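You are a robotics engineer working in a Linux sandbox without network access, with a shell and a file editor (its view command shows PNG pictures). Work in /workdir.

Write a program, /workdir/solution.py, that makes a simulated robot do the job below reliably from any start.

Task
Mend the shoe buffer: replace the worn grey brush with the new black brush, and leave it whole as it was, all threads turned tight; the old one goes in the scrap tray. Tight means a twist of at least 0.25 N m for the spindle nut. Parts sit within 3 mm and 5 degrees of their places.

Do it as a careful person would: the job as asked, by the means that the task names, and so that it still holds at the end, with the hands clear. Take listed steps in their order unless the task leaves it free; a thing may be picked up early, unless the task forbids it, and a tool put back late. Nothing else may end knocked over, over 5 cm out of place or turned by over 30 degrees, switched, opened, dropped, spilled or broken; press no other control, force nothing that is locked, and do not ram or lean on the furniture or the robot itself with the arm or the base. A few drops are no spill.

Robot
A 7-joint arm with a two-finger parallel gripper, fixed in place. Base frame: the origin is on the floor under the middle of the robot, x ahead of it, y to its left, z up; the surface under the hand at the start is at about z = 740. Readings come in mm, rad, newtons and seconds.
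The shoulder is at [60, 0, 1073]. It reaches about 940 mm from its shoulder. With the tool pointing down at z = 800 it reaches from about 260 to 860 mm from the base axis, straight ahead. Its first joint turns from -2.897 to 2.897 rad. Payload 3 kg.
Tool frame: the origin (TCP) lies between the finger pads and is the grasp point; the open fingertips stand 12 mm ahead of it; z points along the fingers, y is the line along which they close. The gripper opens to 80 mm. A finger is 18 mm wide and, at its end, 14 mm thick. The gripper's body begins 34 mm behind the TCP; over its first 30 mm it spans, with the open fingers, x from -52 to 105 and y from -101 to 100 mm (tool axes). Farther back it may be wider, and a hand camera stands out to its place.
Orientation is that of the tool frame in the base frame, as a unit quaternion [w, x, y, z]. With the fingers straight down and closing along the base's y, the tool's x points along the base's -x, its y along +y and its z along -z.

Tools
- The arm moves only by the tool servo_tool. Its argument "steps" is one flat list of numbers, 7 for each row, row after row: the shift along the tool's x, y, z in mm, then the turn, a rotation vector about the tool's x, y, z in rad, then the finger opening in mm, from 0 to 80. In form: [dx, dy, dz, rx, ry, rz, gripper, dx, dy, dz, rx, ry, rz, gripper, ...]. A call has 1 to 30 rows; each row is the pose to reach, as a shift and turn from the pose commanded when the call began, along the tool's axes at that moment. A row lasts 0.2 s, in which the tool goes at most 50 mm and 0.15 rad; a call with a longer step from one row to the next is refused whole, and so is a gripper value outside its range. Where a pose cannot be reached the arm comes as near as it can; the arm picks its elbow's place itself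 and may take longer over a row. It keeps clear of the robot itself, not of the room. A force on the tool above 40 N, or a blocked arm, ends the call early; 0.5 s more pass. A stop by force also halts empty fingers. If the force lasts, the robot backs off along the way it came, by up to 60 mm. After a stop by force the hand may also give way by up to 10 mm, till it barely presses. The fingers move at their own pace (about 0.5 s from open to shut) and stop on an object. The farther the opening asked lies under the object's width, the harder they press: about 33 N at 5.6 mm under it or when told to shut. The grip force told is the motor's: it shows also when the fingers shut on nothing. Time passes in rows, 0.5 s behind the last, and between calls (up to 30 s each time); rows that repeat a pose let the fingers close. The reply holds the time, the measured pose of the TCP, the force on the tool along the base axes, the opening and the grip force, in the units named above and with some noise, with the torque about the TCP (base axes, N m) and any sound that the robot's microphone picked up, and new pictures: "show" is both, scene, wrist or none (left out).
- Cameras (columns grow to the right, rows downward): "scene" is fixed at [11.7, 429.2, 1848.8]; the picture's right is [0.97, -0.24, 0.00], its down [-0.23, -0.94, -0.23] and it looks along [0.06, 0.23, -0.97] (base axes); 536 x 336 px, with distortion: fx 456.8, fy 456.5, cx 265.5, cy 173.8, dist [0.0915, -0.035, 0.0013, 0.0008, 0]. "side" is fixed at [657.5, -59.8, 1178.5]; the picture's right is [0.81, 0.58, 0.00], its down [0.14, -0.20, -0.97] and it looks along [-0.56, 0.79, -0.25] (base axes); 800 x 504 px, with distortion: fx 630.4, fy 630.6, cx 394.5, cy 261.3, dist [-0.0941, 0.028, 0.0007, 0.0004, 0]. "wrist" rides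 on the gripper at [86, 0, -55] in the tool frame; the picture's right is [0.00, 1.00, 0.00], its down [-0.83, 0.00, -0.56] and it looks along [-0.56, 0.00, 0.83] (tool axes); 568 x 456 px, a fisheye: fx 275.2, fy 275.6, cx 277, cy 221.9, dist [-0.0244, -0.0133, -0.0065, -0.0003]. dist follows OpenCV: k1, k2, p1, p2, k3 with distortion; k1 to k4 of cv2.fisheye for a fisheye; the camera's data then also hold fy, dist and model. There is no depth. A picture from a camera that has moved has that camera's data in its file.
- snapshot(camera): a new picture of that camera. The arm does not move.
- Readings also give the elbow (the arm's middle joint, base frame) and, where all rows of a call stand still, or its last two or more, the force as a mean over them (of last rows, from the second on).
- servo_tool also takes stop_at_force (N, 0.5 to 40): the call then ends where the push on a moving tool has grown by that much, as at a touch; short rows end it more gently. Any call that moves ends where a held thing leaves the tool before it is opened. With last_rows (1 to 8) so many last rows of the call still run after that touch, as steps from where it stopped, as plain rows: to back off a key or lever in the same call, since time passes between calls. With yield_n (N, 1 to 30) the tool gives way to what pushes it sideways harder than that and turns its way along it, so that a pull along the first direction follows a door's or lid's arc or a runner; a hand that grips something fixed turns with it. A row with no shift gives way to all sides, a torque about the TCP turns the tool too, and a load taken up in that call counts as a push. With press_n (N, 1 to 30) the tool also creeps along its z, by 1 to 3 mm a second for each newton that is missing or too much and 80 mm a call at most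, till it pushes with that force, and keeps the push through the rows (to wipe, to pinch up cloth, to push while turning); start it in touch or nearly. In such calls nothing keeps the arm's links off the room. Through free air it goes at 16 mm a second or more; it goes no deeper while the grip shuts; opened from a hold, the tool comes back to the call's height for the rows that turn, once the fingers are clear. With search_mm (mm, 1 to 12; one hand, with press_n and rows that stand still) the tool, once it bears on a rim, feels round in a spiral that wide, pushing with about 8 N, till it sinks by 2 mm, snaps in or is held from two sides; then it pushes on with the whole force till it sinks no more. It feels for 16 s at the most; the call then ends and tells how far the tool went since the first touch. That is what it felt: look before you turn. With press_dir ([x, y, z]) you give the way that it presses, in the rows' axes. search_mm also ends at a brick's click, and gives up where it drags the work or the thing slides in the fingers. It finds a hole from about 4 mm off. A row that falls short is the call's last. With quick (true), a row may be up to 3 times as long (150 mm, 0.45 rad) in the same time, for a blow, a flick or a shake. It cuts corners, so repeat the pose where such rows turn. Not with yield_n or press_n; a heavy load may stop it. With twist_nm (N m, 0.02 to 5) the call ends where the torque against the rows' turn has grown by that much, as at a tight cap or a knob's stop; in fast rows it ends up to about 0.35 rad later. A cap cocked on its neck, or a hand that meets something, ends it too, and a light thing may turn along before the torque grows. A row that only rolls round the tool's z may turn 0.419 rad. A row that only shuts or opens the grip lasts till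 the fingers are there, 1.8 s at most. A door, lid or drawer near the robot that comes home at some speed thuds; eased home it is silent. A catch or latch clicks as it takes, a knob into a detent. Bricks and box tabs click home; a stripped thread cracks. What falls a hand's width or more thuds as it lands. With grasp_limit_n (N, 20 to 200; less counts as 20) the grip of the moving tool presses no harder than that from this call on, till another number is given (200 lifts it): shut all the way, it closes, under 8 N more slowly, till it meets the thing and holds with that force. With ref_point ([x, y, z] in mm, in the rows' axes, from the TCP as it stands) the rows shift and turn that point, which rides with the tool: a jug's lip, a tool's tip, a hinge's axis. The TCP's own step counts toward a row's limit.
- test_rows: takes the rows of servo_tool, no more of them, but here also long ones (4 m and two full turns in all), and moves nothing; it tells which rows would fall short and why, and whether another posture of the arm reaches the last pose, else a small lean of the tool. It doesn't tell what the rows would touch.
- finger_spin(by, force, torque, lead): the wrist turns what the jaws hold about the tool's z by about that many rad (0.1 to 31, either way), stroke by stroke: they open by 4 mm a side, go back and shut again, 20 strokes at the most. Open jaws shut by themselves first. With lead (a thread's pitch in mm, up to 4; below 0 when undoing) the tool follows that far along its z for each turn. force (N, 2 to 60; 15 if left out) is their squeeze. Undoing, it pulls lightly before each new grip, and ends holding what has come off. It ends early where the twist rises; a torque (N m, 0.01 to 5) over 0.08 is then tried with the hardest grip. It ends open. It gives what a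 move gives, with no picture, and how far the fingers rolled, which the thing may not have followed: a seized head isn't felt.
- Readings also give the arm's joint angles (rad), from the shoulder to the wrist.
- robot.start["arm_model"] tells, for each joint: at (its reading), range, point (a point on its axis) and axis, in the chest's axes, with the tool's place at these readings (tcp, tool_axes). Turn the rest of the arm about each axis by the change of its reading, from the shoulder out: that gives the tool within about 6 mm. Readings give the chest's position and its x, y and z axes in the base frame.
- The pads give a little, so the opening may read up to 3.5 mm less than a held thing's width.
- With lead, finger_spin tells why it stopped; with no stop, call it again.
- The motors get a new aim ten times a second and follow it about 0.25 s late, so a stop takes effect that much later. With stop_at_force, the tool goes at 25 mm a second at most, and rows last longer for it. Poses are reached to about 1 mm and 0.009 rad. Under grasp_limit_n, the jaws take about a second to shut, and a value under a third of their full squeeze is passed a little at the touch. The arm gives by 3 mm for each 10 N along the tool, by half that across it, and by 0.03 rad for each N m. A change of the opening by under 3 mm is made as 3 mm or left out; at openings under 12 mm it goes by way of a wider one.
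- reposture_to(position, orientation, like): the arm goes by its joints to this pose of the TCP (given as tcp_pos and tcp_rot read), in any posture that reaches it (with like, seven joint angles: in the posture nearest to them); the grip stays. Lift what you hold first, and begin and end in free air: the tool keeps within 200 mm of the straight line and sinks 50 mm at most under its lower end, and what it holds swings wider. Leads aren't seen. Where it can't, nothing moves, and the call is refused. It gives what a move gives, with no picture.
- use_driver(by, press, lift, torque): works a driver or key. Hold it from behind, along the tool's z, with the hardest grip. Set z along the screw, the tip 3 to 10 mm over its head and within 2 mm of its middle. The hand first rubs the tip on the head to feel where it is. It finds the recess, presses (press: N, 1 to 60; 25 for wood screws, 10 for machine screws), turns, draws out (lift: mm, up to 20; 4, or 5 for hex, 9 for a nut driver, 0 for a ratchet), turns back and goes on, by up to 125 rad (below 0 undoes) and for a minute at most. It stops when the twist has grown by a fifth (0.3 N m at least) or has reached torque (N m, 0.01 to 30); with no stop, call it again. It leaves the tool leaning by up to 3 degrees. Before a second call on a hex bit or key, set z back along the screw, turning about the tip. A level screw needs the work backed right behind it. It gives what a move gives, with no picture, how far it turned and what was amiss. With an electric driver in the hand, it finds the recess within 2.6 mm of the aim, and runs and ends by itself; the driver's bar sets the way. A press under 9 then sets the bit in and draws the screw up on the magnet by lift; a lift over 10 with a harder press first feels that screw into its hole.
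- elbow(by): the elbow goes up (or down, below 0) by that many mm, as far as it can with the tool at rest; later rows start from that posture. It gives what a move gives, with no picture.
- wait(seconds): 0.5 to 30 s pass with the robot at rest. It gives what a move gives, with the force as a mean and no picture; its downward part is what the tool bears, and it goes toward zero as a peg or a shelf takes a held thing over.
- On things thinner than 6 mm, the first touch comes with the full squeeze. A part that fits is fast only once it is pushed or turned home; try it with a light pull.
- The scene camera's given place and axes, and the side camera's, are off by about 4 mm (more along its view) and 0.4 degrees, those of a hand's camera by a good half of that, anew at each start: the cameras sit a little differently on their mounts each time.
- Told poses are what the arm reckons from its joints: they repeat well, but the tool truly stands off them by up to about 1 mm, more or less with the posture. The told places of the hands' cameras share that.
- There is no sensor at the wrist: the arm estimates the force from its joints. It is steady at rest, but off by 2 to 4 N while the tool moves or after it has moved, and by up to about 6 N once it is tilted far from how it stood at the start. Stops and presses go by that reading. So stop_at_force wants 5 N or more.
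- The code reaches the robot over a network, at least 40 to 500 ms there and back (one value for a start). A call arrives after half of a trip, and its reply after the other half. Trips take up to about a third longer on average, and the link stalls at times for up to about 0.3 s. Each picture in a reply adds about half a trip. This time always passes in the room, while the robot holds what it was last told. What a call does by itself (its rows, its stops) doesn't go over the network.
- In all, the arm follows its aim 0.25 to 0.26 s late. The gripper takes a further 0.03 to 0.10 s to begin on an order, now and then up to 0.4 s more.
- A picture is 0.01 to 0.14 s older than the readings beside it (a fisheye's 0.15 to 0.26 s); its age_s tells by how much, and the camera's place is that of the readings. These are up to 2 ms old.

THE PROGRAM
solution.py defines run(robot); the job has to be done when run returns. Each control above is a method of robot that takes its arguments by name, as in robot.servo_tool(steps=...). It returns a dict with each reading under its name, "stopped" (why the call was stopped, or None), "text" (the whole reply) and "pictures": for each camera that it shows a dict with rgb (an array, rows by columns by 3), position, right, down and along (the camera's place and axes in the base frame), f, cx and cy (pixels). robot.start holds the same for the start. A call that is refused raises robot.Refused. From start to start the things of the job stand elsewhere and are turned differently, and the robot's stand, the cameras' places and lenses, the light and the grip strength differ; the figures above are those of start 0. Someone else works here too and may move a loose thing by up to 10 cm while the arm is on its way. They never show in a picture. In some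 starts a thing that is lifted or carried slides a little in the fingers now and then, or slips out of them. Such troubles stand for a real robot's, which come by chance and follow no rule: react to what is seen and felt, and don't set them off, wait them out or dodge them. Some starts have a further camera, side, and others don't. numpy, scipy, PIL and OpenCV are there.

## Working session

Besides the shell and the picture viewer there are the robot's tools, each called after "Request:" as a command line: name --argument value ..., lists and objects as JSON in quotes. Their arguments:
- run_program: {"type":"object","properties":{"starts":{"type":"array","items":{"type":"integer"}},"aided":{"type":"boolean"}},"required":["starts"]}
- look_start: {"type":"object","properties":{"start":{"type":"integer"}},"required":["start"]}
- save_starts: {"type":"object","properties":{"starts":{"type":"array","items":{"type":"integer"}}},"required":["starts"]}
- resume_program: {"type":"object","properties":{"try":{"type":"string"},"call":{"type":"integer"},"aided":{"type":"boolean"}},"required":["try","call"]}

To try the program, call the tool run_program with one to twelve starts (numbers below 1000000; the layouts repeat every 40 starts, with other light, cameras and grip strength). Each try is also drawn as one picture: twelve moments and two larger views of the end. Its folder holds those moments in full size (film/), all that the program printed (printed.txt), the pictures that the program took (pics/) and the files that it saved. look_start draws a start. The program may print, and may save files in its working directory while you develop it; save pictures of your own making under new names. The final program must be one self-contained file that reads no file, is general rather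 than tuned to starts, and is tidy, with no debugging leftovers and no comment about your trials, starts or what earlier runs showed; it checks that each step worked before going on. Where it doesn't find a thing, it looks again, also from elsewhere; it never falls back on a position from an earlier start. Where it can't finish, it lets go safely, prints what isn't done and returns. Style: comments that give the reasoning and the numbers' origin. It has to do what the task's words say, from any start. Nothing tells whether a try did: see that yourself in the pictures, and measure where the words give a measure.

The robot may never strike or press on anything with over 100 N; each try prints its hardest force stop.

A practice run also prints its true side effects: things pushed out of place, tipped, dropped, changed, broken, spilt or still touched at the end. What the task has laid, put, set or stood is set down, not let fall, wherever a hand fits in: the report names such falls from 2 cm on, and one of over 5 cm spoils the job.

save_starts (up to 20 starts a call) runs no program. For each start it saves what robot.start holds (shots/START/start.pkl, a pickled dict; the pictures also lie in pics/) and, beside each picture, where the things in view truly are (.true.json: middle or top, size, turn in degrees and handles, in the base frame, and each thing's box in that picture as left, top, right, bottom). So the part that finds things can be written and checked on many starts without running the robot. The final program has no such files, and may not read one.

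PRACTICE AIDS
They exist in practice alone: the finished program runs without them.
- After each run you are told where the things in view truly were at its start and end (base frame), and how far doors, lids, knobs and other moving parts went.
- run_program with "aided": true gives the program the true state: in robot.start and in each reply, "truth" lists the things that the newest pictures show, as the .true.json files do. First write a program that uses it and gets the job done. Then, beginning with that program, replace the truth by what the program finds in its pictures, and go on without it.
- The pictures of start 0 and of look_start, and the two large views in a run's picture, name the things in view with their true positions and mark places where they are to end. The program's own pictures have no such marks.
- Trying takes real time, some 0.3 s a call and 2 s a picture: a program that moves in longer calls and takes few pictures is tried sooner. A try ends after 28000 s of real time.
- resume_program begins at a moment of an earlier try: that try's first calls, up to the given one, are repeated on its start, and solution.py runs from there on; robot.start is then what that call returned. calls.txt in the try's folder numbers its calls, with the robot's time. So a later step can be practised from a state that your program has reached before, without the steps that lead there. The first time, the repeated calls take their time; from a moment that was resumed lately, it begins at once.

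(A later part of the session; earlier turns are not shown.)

View /workdir/view/scenes0.png

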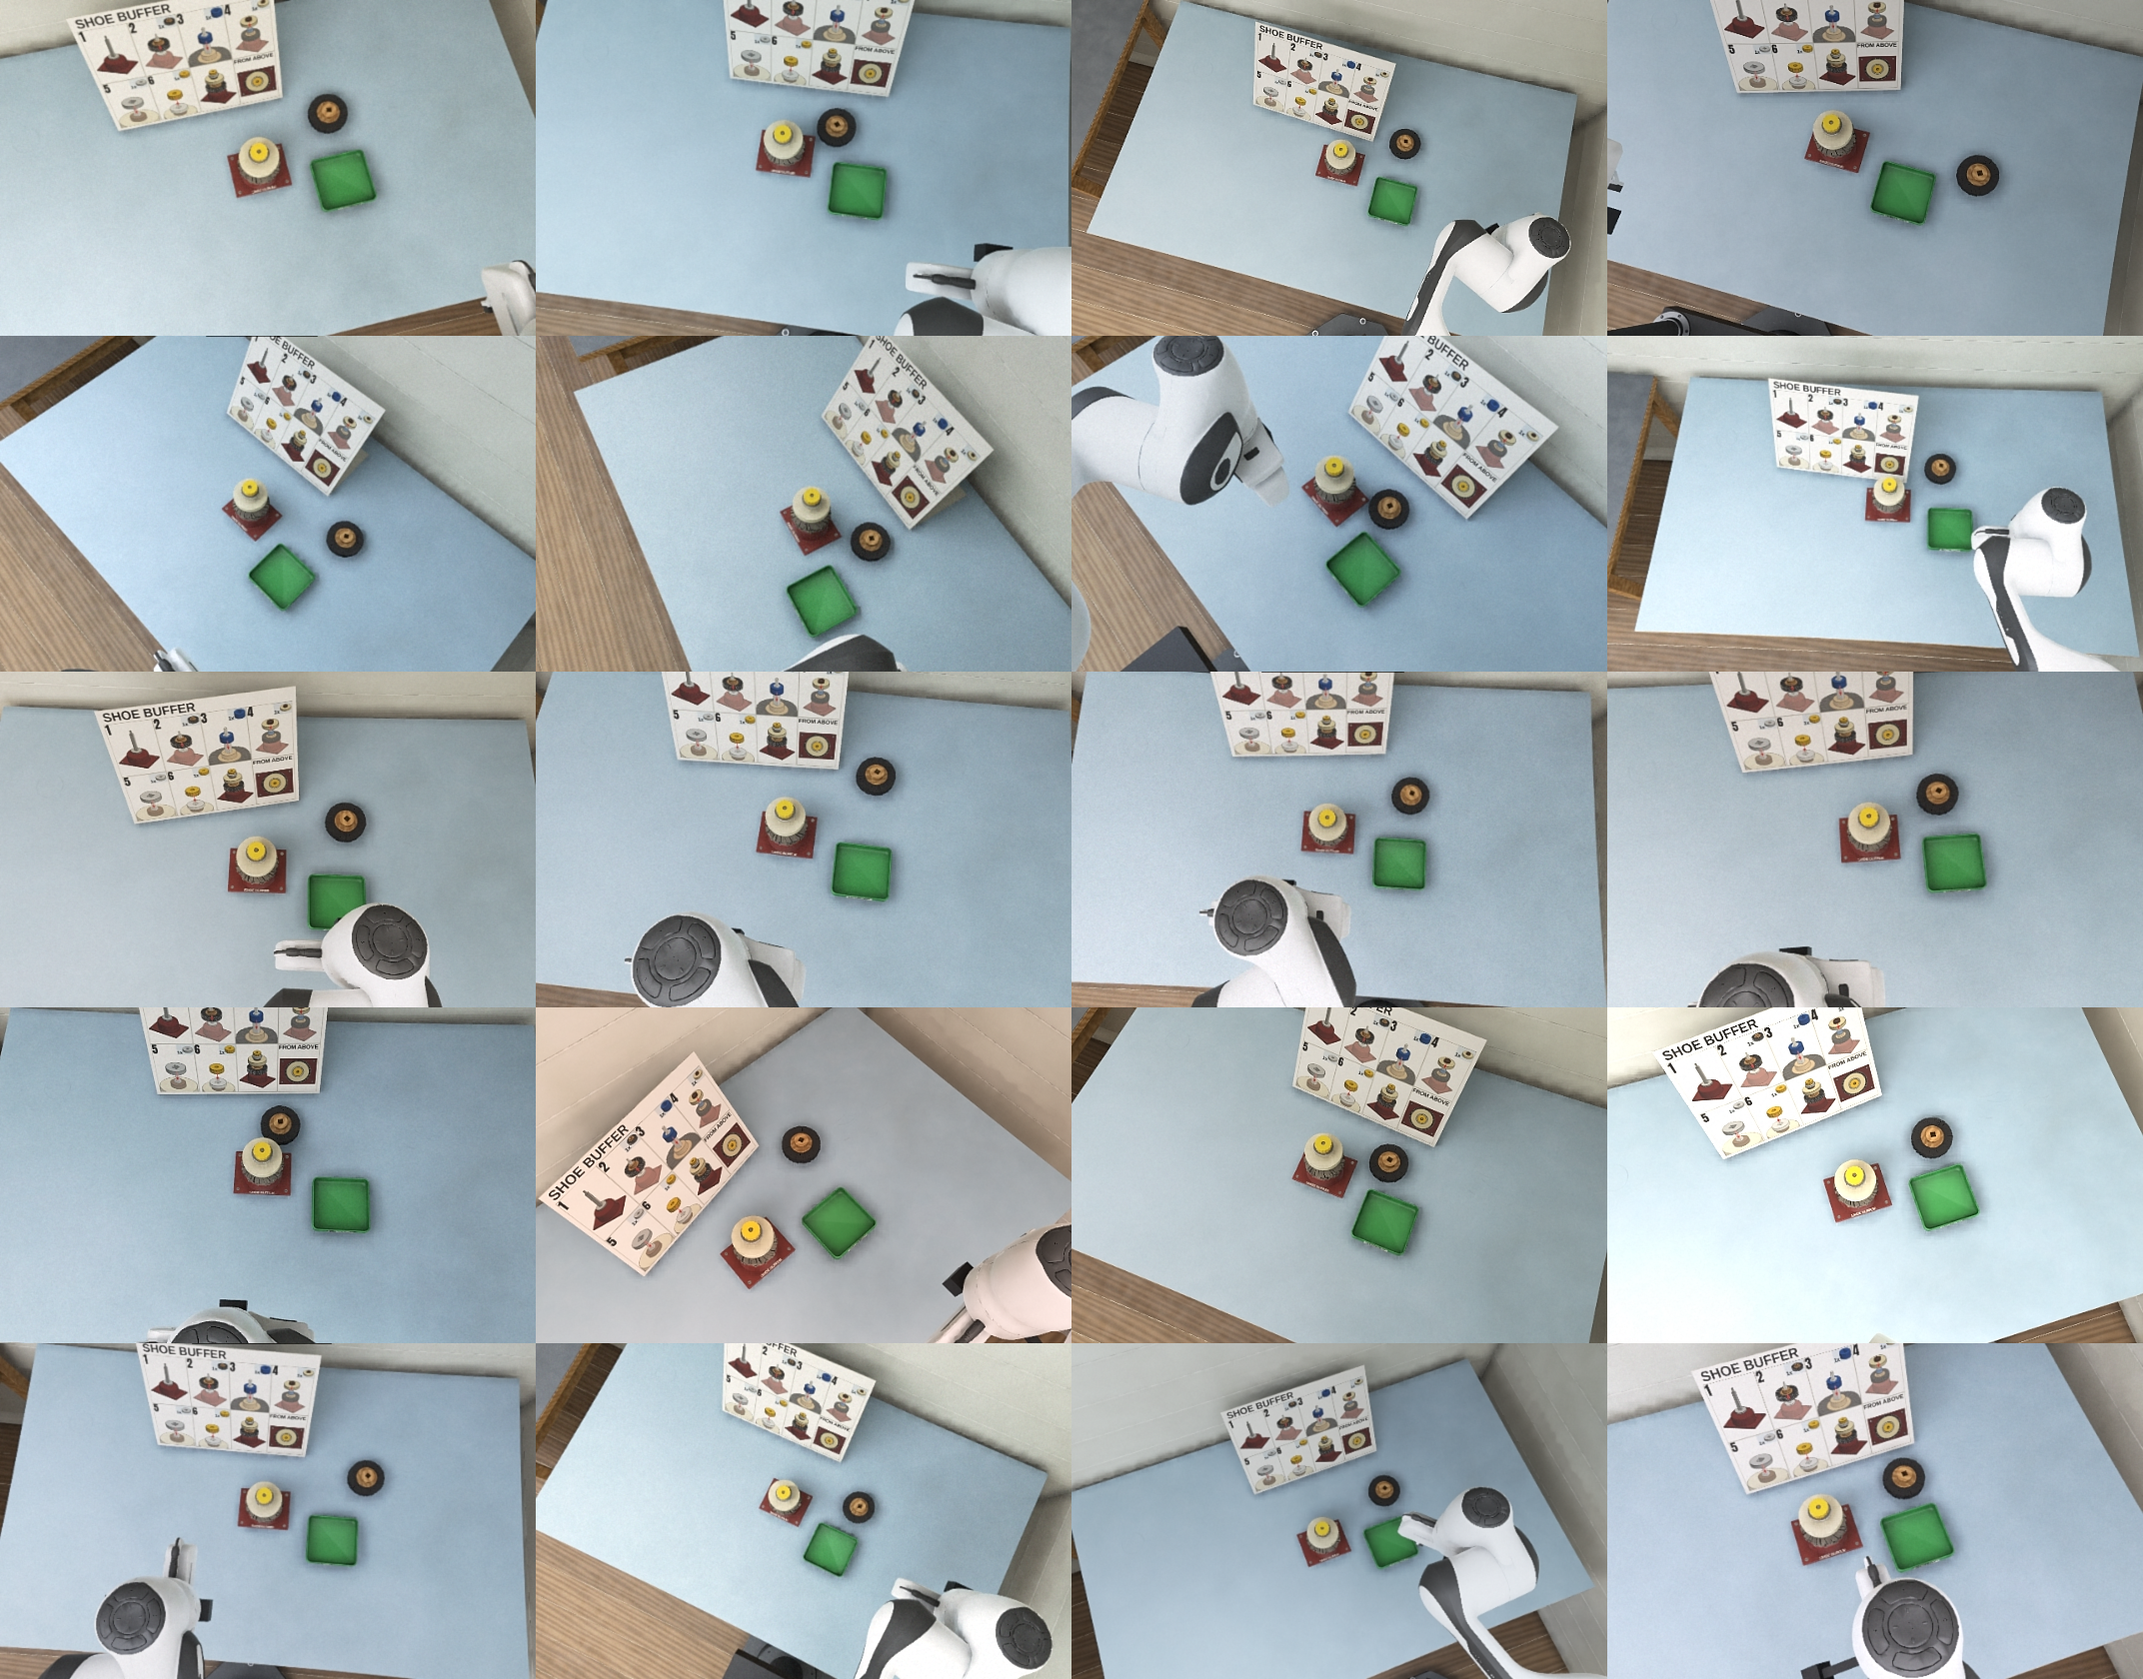

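View /workdir/view/side0.png

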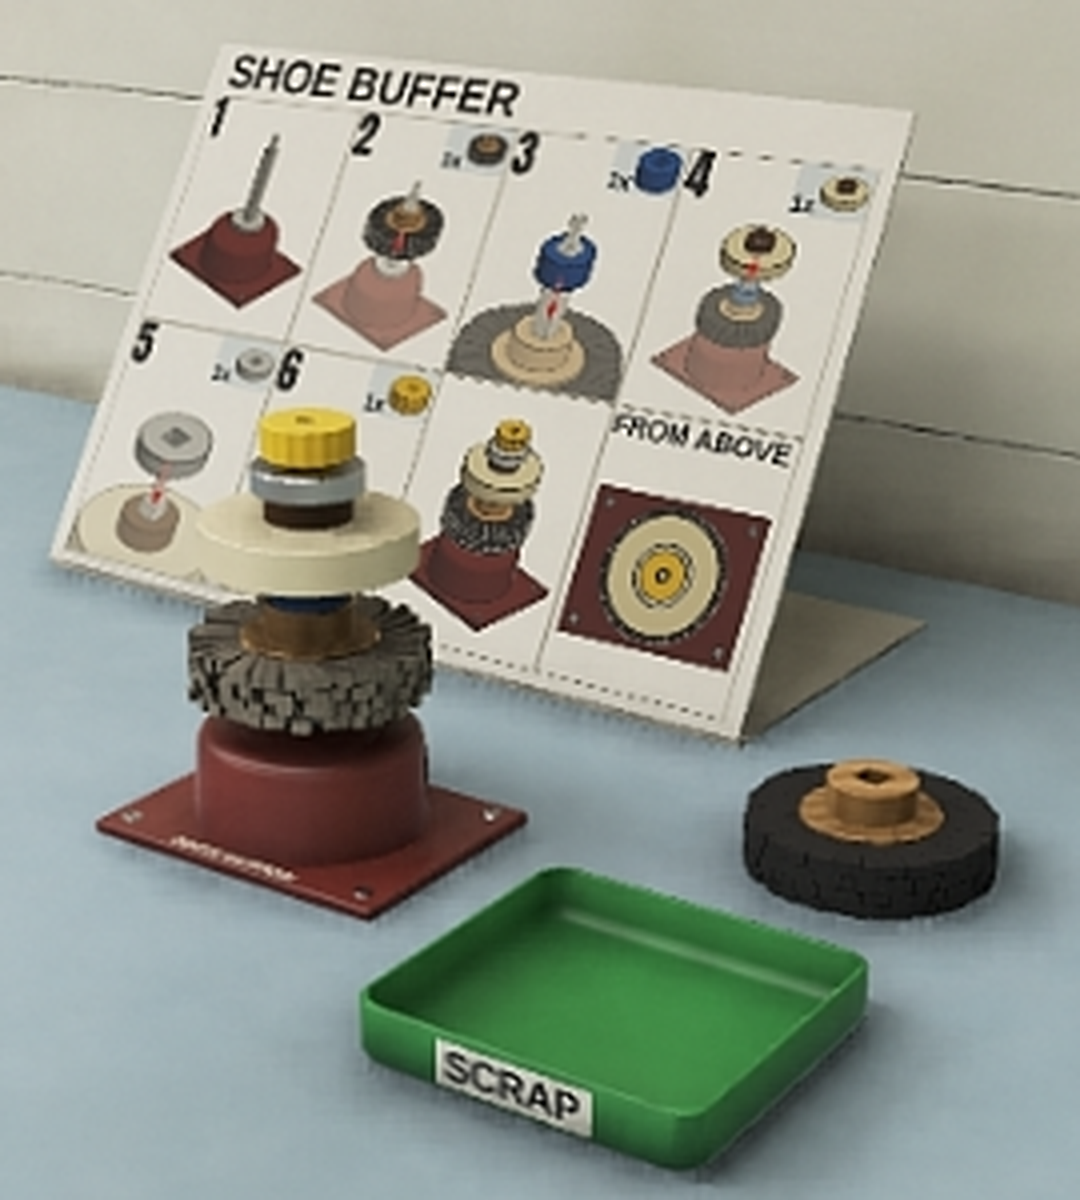

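```bash
cd /workdir; python3 -c "
import pickle, json, glob
import numpy as np
for i in range(40):
    s=pickle.load(open(f'shots/{i}/start.pkl','rb'))
    th={}
    for f in glob.glob(f'shots/{i}/pics/*.true.json'):
        for t in json.load(open(f))['things']: th[t['name']]=t
    n=np.array(th['spindle nut']['centre'][:2]); y=np.radians(th['spindle nut']['yaw'])
    R=np.array([[np.cos(y),np.sin(y)],[-np.sin(y),np.cos(y)]])
    b=np.array(th['black brush']['centre'][:2]); t=np.array(th['scrap']['top'][:2])
    print(i, len(s['pictures']), 'nut',n, round(np.hypot(*(n-[0,0]))), th['spindle nut']['yaw'], 'robot',(R@-n).round(),'brush',(R@(b-n)).round(), round(np.hypot(*b)), 'tray',(R@(t-n)).round(), s['chest position'][2], th['spindle nut']['centre'][2], np.round(s['arm_model']['point'][0]), [k for k in th if k not in ('black brush','spindle spacer','polishing disc','clamp plate','spindle nut','worn grey brush','scrap','scrap tray')])
"
```

```text
0 3 nut [ 70. 690.] 694 0.0 robot [ -70. -690.] brush [201. 100.] 835 tray [190. -75.] 1072.9 905.0 [60.  0.  0.] []
1 3 nut [640. 230.] 680 -90.0 robot [ 230. -640.] brush [120.  82.] 730 tray [190. -75.] 1073.1 905.0 [60.  0.  0.] []
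2 3 nut [ 651. -325.] 728 -135.0 robot [ 231. -690.] brush [187. 122.] 813 tray [191. -75.] 1073.0 905.0 [60.  0.  0.] []
3 3 nut [ 70. 690.] 694 0.0 robot [ -70. -690.] brush [354.  16.] 824 tray [190. -75.] 1073.0 905.0 [60.  0.  0.] []
4 3 nut [740. 280.] 791 -90.0 robot [ 280. -740.] brush [240. 124.] 865 tray [190. -75.] 1073.1 905.0 [60.  0.  0.] []
5 3 nut [640. 380.] 744 -90.0 robot [ 380. -640.] brush [118. 109.] 794 tray [190. -75.] 1073.2 905.0 [60.  0.  0.] []
6 3 nut [640. 230.] 680 -90.0 robot [ 230. -640.] brush [120.  73.] 721 tray [190. -75.] 1073.1 905.0 [60.  0.  0.] []
7 3 nut [740. 280.] 791 -90.0 robot [ 280. -740.] brush [161. 127.] 875 tray [190. -75.] 1073.0 905.0 [60.  0.  0.] []
8 3 nut [740. 180.] 762 -90.0 robot [ 180. -740.] brush [216. 130.] 871 tray [190. -75.] 1073.0 905.0 [60.  0.  0.] []
9 3 nut [740. 280.] 791 -90.0 robot [ 280. -740.] brush [206. 182.] 925 tray [190. -75.] 1072.9 905.0 [60.  0.  0.] []
10 3 nut [690. 230.] 727 -90.0 robot [ 230. -690.] brush [214. 111.] 801 tray [190. -75.] 1073.0 905.0 [60.  0.  0.] []
11 3 nut [740. 180.] 762 -90.0 robot [ 180. -740.] brush [170.  97.] 837 tray [190. -75.] 1072.8 905.0 [60.  0.  0.] []
12 3 nut [640. 380.] 744 -90.0 robot [ 380. -640.] brush [ 39. 125.] 838 tray [190. -75.] 1073.0 905.0 [60.  0.  0.] []
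13 3 nut [740. 180.] 762 -90.0 robot [ 180. -740.] brush [262. 145.] 889 tray [190. -75.] 1073.1 905.0 [60.  0.  0.] []
14 3 nut [690. 180.] 713 -90.0 robot [ 180. -690.] brush [146.  75.] 766 tray [190. -75.] 1073.0 905.0 [60.  0.  0.] []
15 3 nut [ 686. -361.] 775 -135.0 robot [ 230. -740.] brush [213.  73.] 813 tray [190. -76.] 1073.0 905.0 [60.  0.  0.] []
16 3 nut [ 20. 740.] 740 0.0 robot [ -20. -740.] brush [275. 108.] 898 tray [190. -75.] 1072.9 905.0 [60.  0.  0.] []
17 3 nut [640. 280.] 699 -90.0 robot [ 280. -640.] brush [214.  84.] 727 tray [190. -75.] 1073.0 905.0 [60.  0.  0.] []
18 3 nut [396. 651.] 762 -45.0 robot [ 180. -740.] brush [238.  87.] 829 tray [190. -76.] 1072.9 905.0 [60.  0.  0.] []
19 3 nut [ 70. 690.] 694 0.0 robot [ -70. -690.] brush [213.  72.] 813 tray [190. -75.] 1073.0 905.0 [60.  0.  0.] []
20 3 nut [690. 180.] 713 -90.0 robot [ 180. -690.] brush [230. 110.] 802 tray [190. -75.] 1073.1 905.0 [60.  0.  0.] []
21 3 nut [790. 180.] 810 -90.0 robot [ 180. -790.] brush [150. 100.] 891 tray [190. -75.] 1073.2 905.0 [60.  0.  0.] []
22 3 nut [690. 230.] 727 -90.0 robot [ 230. -690.] brush [235. 105.] 795 tray [190. -75.] 1073.0 905.0 [60.  0.  0.] []
23 3 nut [690. 280.] 745 -90.0 robot [ 280. -690.] brush [212. 121.] 814 tray [190. -75.] 1073.1 905.0 [60.  0.  0.] []
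24 3 nut [690. 330.] 765 -90.0 robot [ 330. -690.] brush [343. -28.] 662 tray [190. -75.] 1072.9 905.0 [60.  0.  0.] []
25 3 nut [ 650. -325.] 727 -135.0 robot [ 230. -689.] brush [188.  72.] 763 tray [190. -74.] 1073.0 905.0 [60.  0.  0.] []
26 3 nut [790. 230.] 823 -90.0 robot [ 230. -790.] brush [140.  70.] 865 tray [190. -75.] 1073.1 905.0 [60.  0.  0.] []
27 3 nut [ 721. -255.] 765 -135.0 robot [ 330. -690.] brush [196. 125.] 826 tray [190. -75.] 1072.9 905.0 [60.  0.  0.] []
28 3 nut [361. 686.] 775 -45.0 robot [ 230. -740.] brush [230.  86.] 826 tray [190. -75.] 1072.9 905.0 [60.  0.  0.] []
29 3 nut [690. 130.] 702 -90.0 robot [ 130. -690.] brush [328. 104.] 818 tray [190. -75.] 1072.9 905.0 [60.  0.  0.] []
30 3 nut [467. 580.] 745 -45.0 robot [  80. -740.] brush [185. 115.] 862 tray [190. -76.] 1073.2 905.0 [60.  0.  0.] []
31 3 nut [740. 380.] 832 -90.0 robot [ 380. -740.] brush [205. 184.] 940 tray [190. -75.] 1072.9 905.0 [60.  0.  0.] []
32 3 nut [640. 380.] 744 -90.0 robot [ 380. -640.] brush [ 36. 105.] 821 tray [264.  39.] 1072.8 905.0 [60.  0.  0.] []
33 3 nut [690. 330.] 765 -90.0 robot [ 330. -690.] brush [216.  98.] 796 tray [190. -75.] 1073.0 905.0 [60.  0.  0.] []
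34 3 nut [640. 380.] 744 -90.0 robot [ 380. -640.] brush [242. 158.] 810 tray [190. -75.] 1073.0 905.0 [60.  0.  0.] []
35 3 nut [790. 230.] 823 -90.0 robot [ 230. -790.] brush [188.  91.] 882 tray [190. -75.] 1073.1 905.0 [60.  0.  0.] []
36 3 nut [640. 380.] 744 -90.0 robot [ 380. -640.] brush [253.  91.] 742 tray [190. -75.] 1072.9 905.0 [60.  0.  0.] []
37 3 nut [ 757. -290.] 811 -135.0 robot [ 330. -740.] brush [270.  81.] 823 tray [190. -76.] 1073.0 905.0 [60.  0.  0.] []
38 3 nut [690. 230.] 727 -90.0 robot [ 230. -690.] brush [276.  81.] 772 tray [190. -75.] 1073.0 905.0 [60.  0.  0.] []
39 3 nut [690. 380.] 788 -90.0 robot [ 380. -690.] brush [170.  78.] 796 tray [190. -75.] 1073.0 905.0 [60.  0.  0.] []
```

View /workdir/view/scenes1.png

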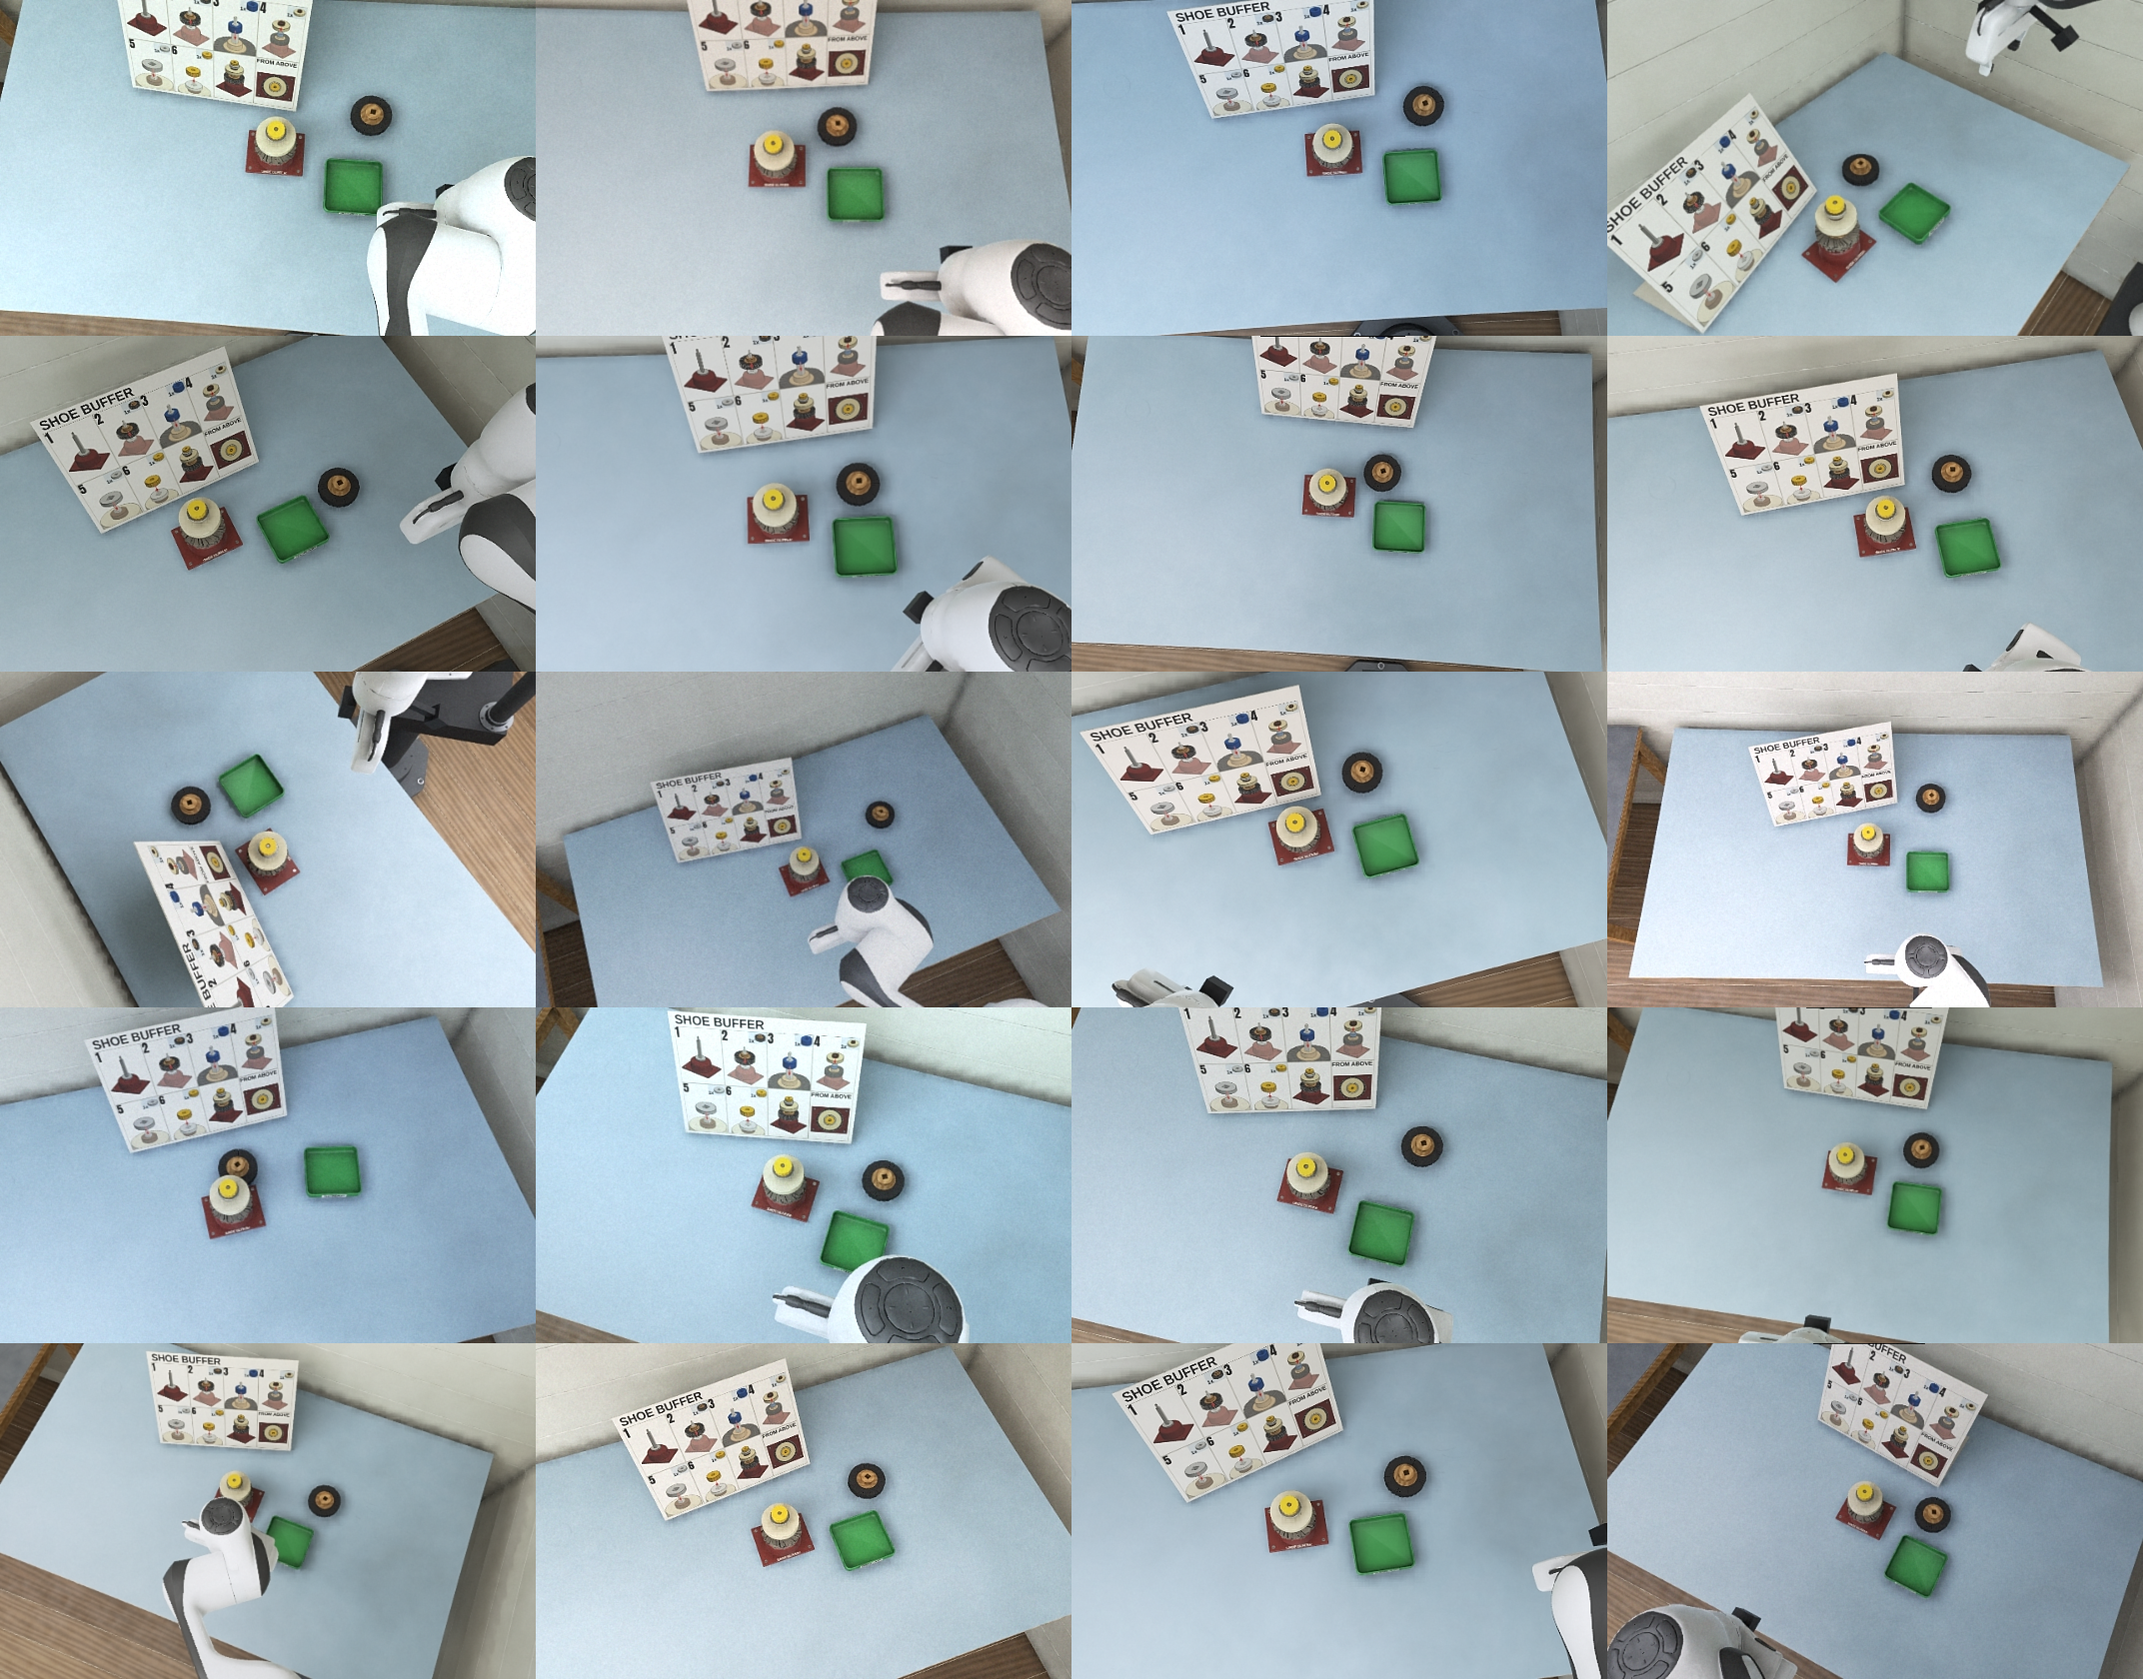

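```bash
cd /workdir; python3 -c "
import pickle, json, glob
import numpy as np
from scipy.spatial.transform import Rotation as Ro
np.set_printoptions(precision=3,suppress=True,linewidth=200)
for i in range(0,40,2):
    s=pickle.load(open(f'shots/{i}/start.pkl','rb'))
    q=s['tcp_rot']; R=Ro.from_quat([*q[1:],q[0]]).as_matrix()
    w=s['pictures']['wrist']
    print(i, (R.T@(w['position']-s['tcp_pos'])).round(1), R.T@w['along'], R.T@w['right'], w['f'],w['fy'],w['cx'],w['cy'],w['dist'], s['pictures']['scene']['f'], s['pictures']['side']['position'])
from PIL import Image
W=Image.new('RGB',(568*4,456*3))
for j in range(12):
    W.paste(Image.open(f'shots/{j*3}/pics/000_wrist.png'),((j%4)*568,(j//4)*456))
W.resize((1704,1026)).save('view/w.png')
"
```

```text
0 [ 84.7   0.9 -54.3] [-0.562 -0.     0.827] [0.    1.    0.001] 275.2 275.6 277.0 221.9 [-0.024 -0.013 -0.006 -0.   ] 456.8 [ 657.5  -59.8 1178.5]
2 [ 85.7   1.3 -53.8] [-0.564  0.001  0.826] [-0.001  1.    -0.001] 275.2 275.6 277.0 221.9 [-0.024 -0.013 -0.006 -0.   ] 456.8 [-250.8 -409.5 1336.7]
4 [ 85.1   1.  -54. ] [-0.563 -0.001  0.827] [-0.001  1.     0.001] 275.2 275.6 277.0 221.9 [-0.024 -0.013 -0.006 -0.   ] 393.3 [ -96.8 1193.7 1153.2]
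6 [ 84.2   0.  -53.8] [-0.562 -0.001  0.827] [0.    1.    0.002] 275.2 275.6 277.0 221.9 [-0.024 -0.013 -0.006 -0.   ] 418.8 [ 122.8 -441.9 1288.2]
8 [ 84.3   0.6 -54.1] [-0.561  0.     0.828] [-0.  1. -0.] 275.2 275.6 277.0 221.9 [-0.024 -0.013 -0.006 -0.   ] 456.8 [  44.8  670.6 1293.9]
10 [ 86.4  -0.6 -54.1] [-0.561 -0.001  0.828] [-0.     1.     0.001] 275.2 275.6 277.0 221.9 [-0.024 -0.013 -0.006 -0.   ] 406.0 [-141.7 1046.9 1310.1]
12 [ 86.9  -0.4 -54. ] [-0.563  0.001  0.826] [ 0.     1.    -0.001] 275.2 275.6 277.0 221.9 [-0.024 -0.013 -0.006 -0.   ] 444.6 [ 139.7 1482.9 1153.8]
14 [ 84.9   1.3 -54.1] [-0.562 -0.002  0.827] [-0.001  1.     0.002] 275.2 275.6 277.0 221.9 [-0.024 -0.013 -0.006 -0.   ] 438.7 [-323.6 1345.2 1284.8]
16 [ 85.1  -1.5 -54.2] [-0.562  0.001  0.827] [ 0.     1.    -0.001] 275.2 275.6 277.0 221.9 [-0.024 -0.013 -0.006 -0.   ] 405.1 [-925.9   -2.7 1296.5]
18 [ 85.2  -1.4 -54.1] [-0.564  0.     0.826] [ 0.  1. -0.] 275.2 275.6 277.0 221.9 [-0.024 -0.013 -0.006 -0.   ] 456.8 [-347.6  577.8 1271.6]
20 [ 84.5   0.  -54.3] [-0.562  0.001  0.827] [-0.001  1.    -0.002] 275.2 275.6 277.0 221.9 [-0.024 -0.013 -0.006 -0.   ] 456.8 [ 108.3 -470.7 1280.2]
22 [ 86.8   0.5 -54.2] [-0.561 -0.001  0.827] [-0.002  1.    -0.   ] 275.2 275.6 277.0 221.9 [-0.024 -0.013 -0.006 -0.   ] 456.8 [-131.5 1081.9 1338.7]
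24 [ 84.8   1.4 -53.8] [-0.563 -0.     0.827] [0.    1.    0.001] 275.2 275.6 277.0 221.9 [-0.024 -0.013 -0.006 -0.   ] 456.8 [ 165.9  866.5 1316.9]
26 [ 84.    0.2 -54.1] [-0.563 -0.002  0.827] [-0.003  1.     0.001] 275.2 275.6 277.0 221.9 [-0.024 -0.013 -0.006 -0.   ] 408.0 [ 160.9  796.1 1239.3]
28 [ 86.   -1.1 -53.9] [-0.563 -0.001  0.826] [0.001 1.    0.001] 275.2 275.6 277.0 221.9 [-0.024 -0.013 -0.006 -0.   ] 416.7 [-424.2  883.6 1310.4]
30 [ 84.8   1.4 -54.2] [-0.562 -0.001  0.827] [0.001 1.    0.002] 275.2 275.6 277.0 221.9 [-0.024 -0.013 -0.006 -0.   ] 456.8 [ 629.2 -226.5 1320.8]
32 [ 85.3   1.3 -53.8] [-0.563 -0.     0.826] [-0.  1.  0.] 275.2 275.6 277.0 221.9 [-0.024 -0.013 -0.006 -0.   ] 456.8 [ 460.7 1119.4 1291.8]
34 [ 84.5  -0.7 -54. ] [-0.562 -0.     0.827] [0.001 1.    0.001] 275.2 275.6 277.0 221.9 [-0.024 -0.013 -0.006 -0.   ] 456.8 [-201.2 1245.  1234.5]
36 [ 84.7   0.8 -53.8] [-0.562 -0.     0.827] [-0.001  1.     0.   ] 275.2 275.6 277.0 221.9 [-0.024 -0.013 -0.006 -0.   ] 456.8 [ 192.8 1010.6 1311.6]
38 [ 85.9   0.8 -54.5] [-0.563  0.     0.827] [0.001 1.    0.   ] 275.2 275.6 277.0 221.9 [-0.024 -0.013 -0.006 -0.   ] 456.8 [  82.5  736.3 1138.8]
```

View /workdir/view/w.png

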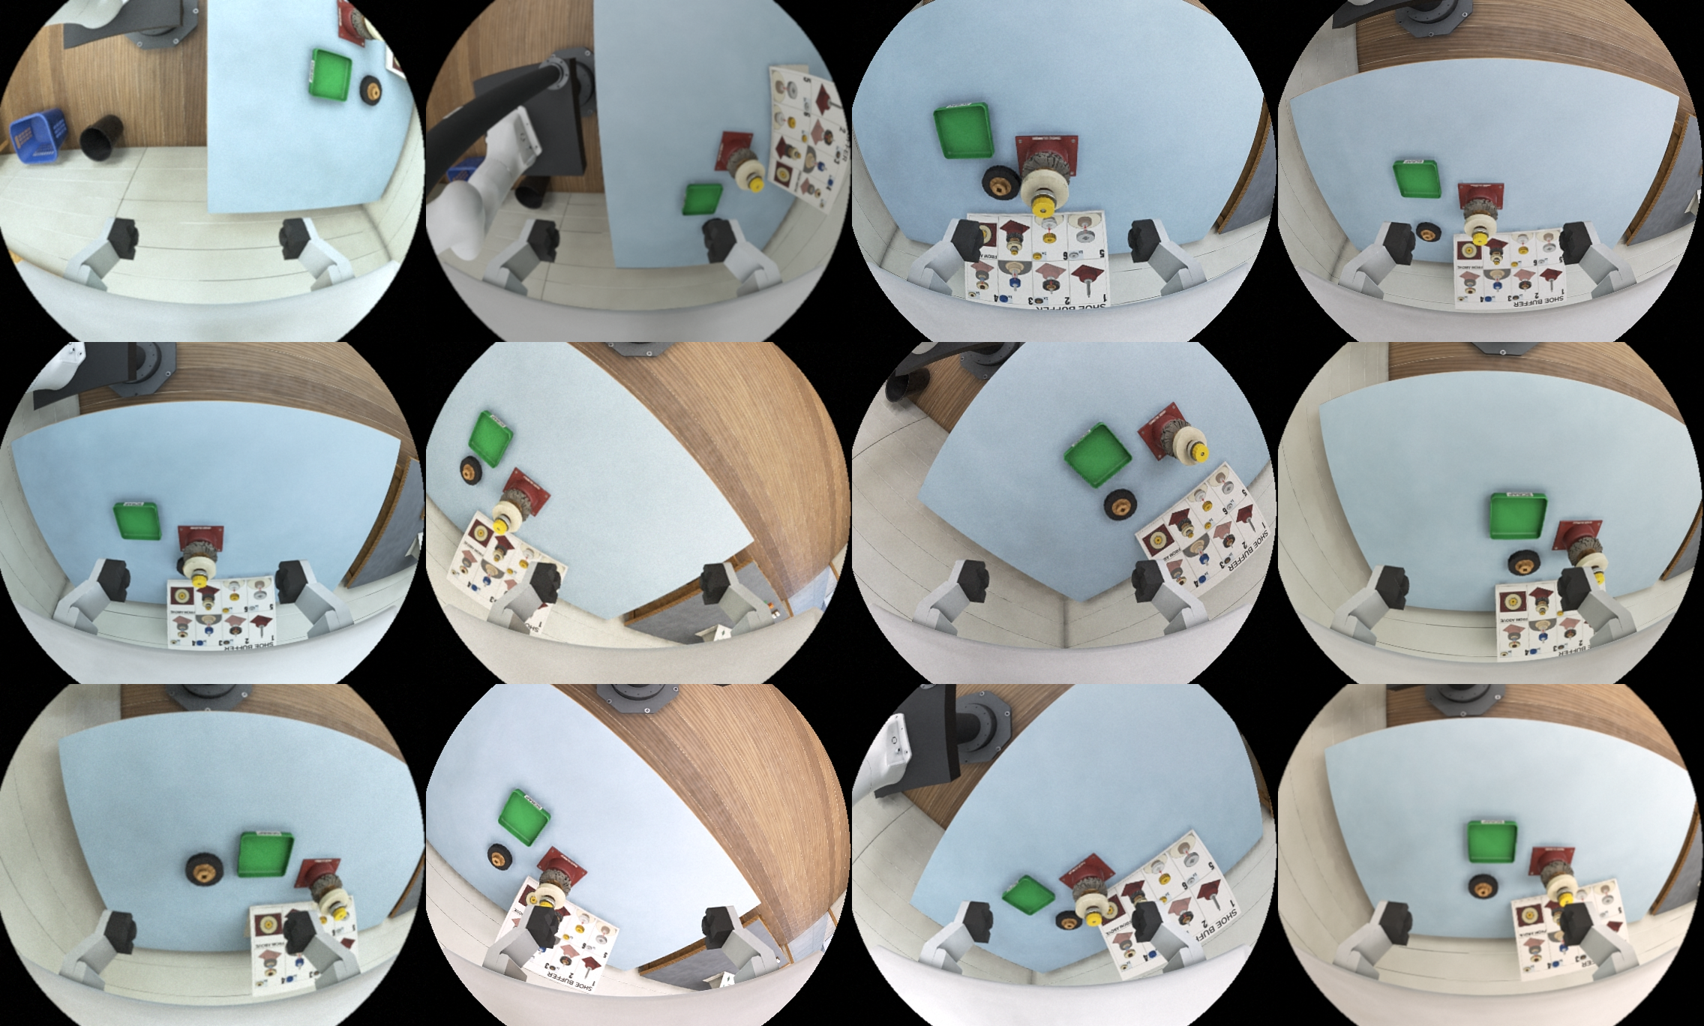

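```bash
mkdir -p /workdir/dev; cd /workdir; cat > dev/lib0.py <<'EOF'
import pickle
import numpy as np
import cv2
from scipy.spatial.transform import Rotation as Ro
np.set_printoptions(precision=2, suppress=True, linewidth=200)

def down(yaw):
    c, s = np.cos(yaw), np.sin(yaw)
    return np.array([[-c, -s, 0], [-s, c, 0], [0, 0, -1.0]])

class Arm:
    def __init__(s, robot):
        s.robot = robot; s.log = []; s.grip = robot.start['gripper_width']; s.take(robot.start, 'start')
    def take(s, r, tag=''):
        s.r = r; s.p = np.array(r['tcp_pos']); q = r['tcp_rot']
        s.R = Ro.from_quat([*q[1:], q[0]]).as_matrix()
        s.log.append((tag, r))
        return r
    def say(s, tag):
        r = s.r
        print(tag, 't', r['clock'], 'p', s.p, 'yaw %.1f' % np.degrees(np.arctan2(-s.R[1,0], -s.R[0,0])), 'z', (s.R[:2,2]*1000).round(), 'F', r['contact_force'], 'M', r['moment'], 'w', r['gripper_width'], r['gripper_force'], r['stopped'])
    def move(s, p=None, R=None, grip=None, step=40., turn=0.14, hold=1, tag='', **kw):
        p = s.p if p is None else np.array(p, float); R = s.R if R is None else R
        if grip is not None: s.grip = grip
        while True:
            d = s.R.T @ (p - s.p); w = Ro.from_matrix(s.R.T @ R).as_rotvec()
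            n = int(max(1, np.ceil(np.linalg.norm(d)/step), np.ceil(np.linalg.norm(w)/turn)))
            m = min(n, 30-hold)
            rows = [[*(d*k/n), *(w*k/n), s.grip] for k in range(1, m+1)]
            rows += [rows[-1]]*hold
            s.take(s.robot.servo_tool(steps=[float(v) for r in rows for v in r], **kw), tag)
            if m == n or s.r['stopped']: break
        if tag: s.say(tag)
        return s.r
    def snap(s, tag, cam='wrist'):
        r = s.robot.snapshot(camera=cam)
        s.log.append((tag, dict(s.r, **r)))
        return r
    def save(s):
        pickle.dump(s.log, open('log.pkl', 'wb'))
EOF
cat > dev/e1.py <<'EOF'
def run(robot):
    a = Arm(robot)
    T = {t['name']: t for t in robot.start['truth']} if isinstance(robot.start['truth'], list) else robot.start['truth']
    print(T)
    n = np.array(T['spindle nut']['centre']); b = np.array(T['black brush']['centre'])
    yaw = np.arctan2(n[1], n[0]-60)
    try:
        a.move([n[0], n[1], 1050], down(yaw), tag='over', show='wrist')
        print(a.r['text'])
        a.move([n[0], n[1], 960], down(yaw), tag='over2', show='wrist')
        a.move([n[0], n[1], 960], down(yaw), tag='over2b')
        a.move([n[0], n[1], 935], down(yaw), tag='over3', show='wrist')
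        a.move([n[0], n[1], 910], down(yaw), grip=60, tag='at', show='wrist', step=10)
        a.move(grip=0, hold=4, tag='grip', show='wrist')
        r = a.take(robot.finger_spin(by=-3.0, force=30, torque=1.5, lead=-2.0), 'spin'); print(r['text']); print([k for k in r])
        a.snap('after spin')
        print([t for t in a.log[-1][1].get('truth', []) if 'nut' in t['name']])
        r = a.take(robot.finger_spin(by=-31.0, force=30, lead=-2.0), 'spin'); print(r['text'])
        a.snap('after spin2')
        print([t for t in a.log[-1][1].get('truth', []) if 'nut' in t['name']])
    finally:
        a.save()
EOF
cat dev/lib0.py dev/e1.py > solution.py
```

```text
(no output)
```

Request:
run_program --starts '[1]' --aided true

```text
start 1: the program ran to its end; ended at 82 s after 10 calls; force stops 0; side effects: none; picture: runs/003_start1/film.png
truly, at the start (base frame, mm): black brush middle [722.0, 110.0, 759.0], turned 127.0 degrees; polishing disc middle [640.0, 230.0, 871.0], turned -90.0 degrees; clamp plate middle [640.0, 230.0, 891.0], turned -90.0 degrees; spindle nut middle [640.0, 230.0, 905.0], turned -90.0 degrees; worn grey brush middle [640.0, 230.0, 821.0], turned -90.0 degrees; scrap top [565.0, 40.0, 744.0], turned -90.0 degrees
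truly, at the end (base frame, mm): black brush middle [722.0, 110.0, 759.0], turned 127.0 degrees; polishing disc middle [640.0, 230.0, 871.0], turned -90.0 degrees; clamp plate middle [640.0, 230.0, 891.0], turned -90.0 degrees; spindle nut middle [640.0, 230.0, 908.0], turned 134.0 degrees; worn grey brush middle [640.0, 230.0, 821.0], turned -90.0 degrees; scrap top [565.0, 40.0, 744.0], turned -90.0 degrees; scrap tray middle [565.0, 40.0, 752.0], turned -90.0 degrees; shoe buffer leaflet middle [921.0, 196.0, 873.0], turned -90.0 degrees
 t 3.0 p [ 639.9  229.5 1049.9] yaw 21.6 z [0. 0.] F [0.5, 0.6, -0.1] M [0.09, 0.05, -0.22] w 80.0 0.1 None
clock: 3.0
tcp_pos: [639.9, 229.5, 1049.9]
tcp_rot: [0.0, -0.187, 0.982, 0.0]
contact_force: [0.5, 0.6, -0.1]
moment: [0.09, 0.05, -0.22]
gripper_width: 80.0
gripper_force: 0.1
joint angles: [0.164, 0.251, 0.232, 1.801, -0.065, 1.096, 0.042]
elbow: [211.1, 44.1, 1359.0]
joints allow a turn about the tool's z of: [2.094, -4.189]
chest position: [-0.1, 0.1, 1073.1]
chest axes: [[1.0, 0.0001, 0.0], [-0.0001, 1.0, -0.0001], [0.0, 0.0001, 1.0]]
over2 t 4.4 p [640.3 230.5 959.6] yaw 21.6 z [0. 0.] F [0.8, -0.6, 0.9] M [0.14, 0.11, 0.15] w 80.0 0.1 None
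over2b t 5.5 p [640.4 229.2 960.8] yaw 21.6 z [0. 0.] F [0.6, -1.2, 0.0] M [0.15, 0.15, 0.05] w 80.0 0.0 None
over3 t 6.5 p [639.7 230.5 934.5] yaw 21.6 z [0. 0.] F [0.7, -0.7, 0.5] M [0.23, 0.26, 0.04] w 80.0 0.1 None
at t 7.9 p [639.6 229.6 909.8] yaw 22.0 z [0. 0.] F [0.6, -0.8, 1.0] M [0.13, 0.15, 0.18] w 60.1 0.1 None
grip t 9.7 p [640.  228.9 910. ] yaw 21.9 z [ 0. -2.] F [-0.1, -3.8, 0.9] M [0.09, 0.2, 0.17] w 36.9 31.9 None
clock: 20.0
tcp_pos: [641.6, 229.5, 910.5]
tcp_rot: [-0.001, 0.993, 0.121, -0.001]
contact_force: [0.9, -0.8, 0.3]
mean force: [0.92, -0.68, 0.28]
moment: [0.31, 0.1, 0.03]
gripper_width: 56.9
gripper_force: 0.0
joint angles: [-0.271, 0.541, 0.703, 1.904, -0.449, 0.86, -2.721]
elbow: [282.9, -7.0, 1311.1]
chest position: [-0.2, -0.0, 1073.1]
chest axes: [[1.0, 0.0, 0.0], [0.0, 1.0, 0.0], [0.0, 0.0, 1.0]]
fingers rolled: -3.002
strokes: 2
['stopped', 'text', 'clock', 'tcp_pos', 'tcp_rot', 'contact_force', 'mean force', 'moment', 'gripper_width', 'gripper_force', 'joint angles', 'elbow', 'chest position', 'chest axes', 'fingers rolled', 'strokes', 'truth', 'pictures']
[{'name': 'spindle nut', 'centre': [640.0, 230.0, 905.0], 'size': [38.0, 38.0, 18.0], 'yaw': 82.0, 'tilt': 0, 'foot_top_z': [896.0, 914.0]}]
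clock: 82.1
tcp_pos: [640.3, 229.2, 913.8]
tcp_rot: [0.003, 0.847, 0.531, 0.003]
contact_force: [-0.2, 0.0, 0.6]
mean force: [-0.25, 0.05, 0.63]
moment: [0.07, -0.11, 0.27]
gripper_width: 56.8
gripper_force: 0.0
joint angles: [-0.372, 0.581, 0.822, 1.904, -0.548, 0.888, -3.536]
elbow: [286.9, -23.9, 1306.0]
chest position: [-0.2, -0.0, 1073.1]
chest axes: [[1.0, 0.0, 0.0], [0.0, 1.0, 0.0], [0.0, 0.0, 1.0]]
fingers rolled: -13.439
strokes: 5
[{'name': 'spindle nut', 'centre': [640.0, 230.0, 908.0], 'size': [38.0, 38.0, 18.0], 'yaw': 134.0, 'tilt': 0, 'foot_top_z': [899.0, 917.0]}]
```

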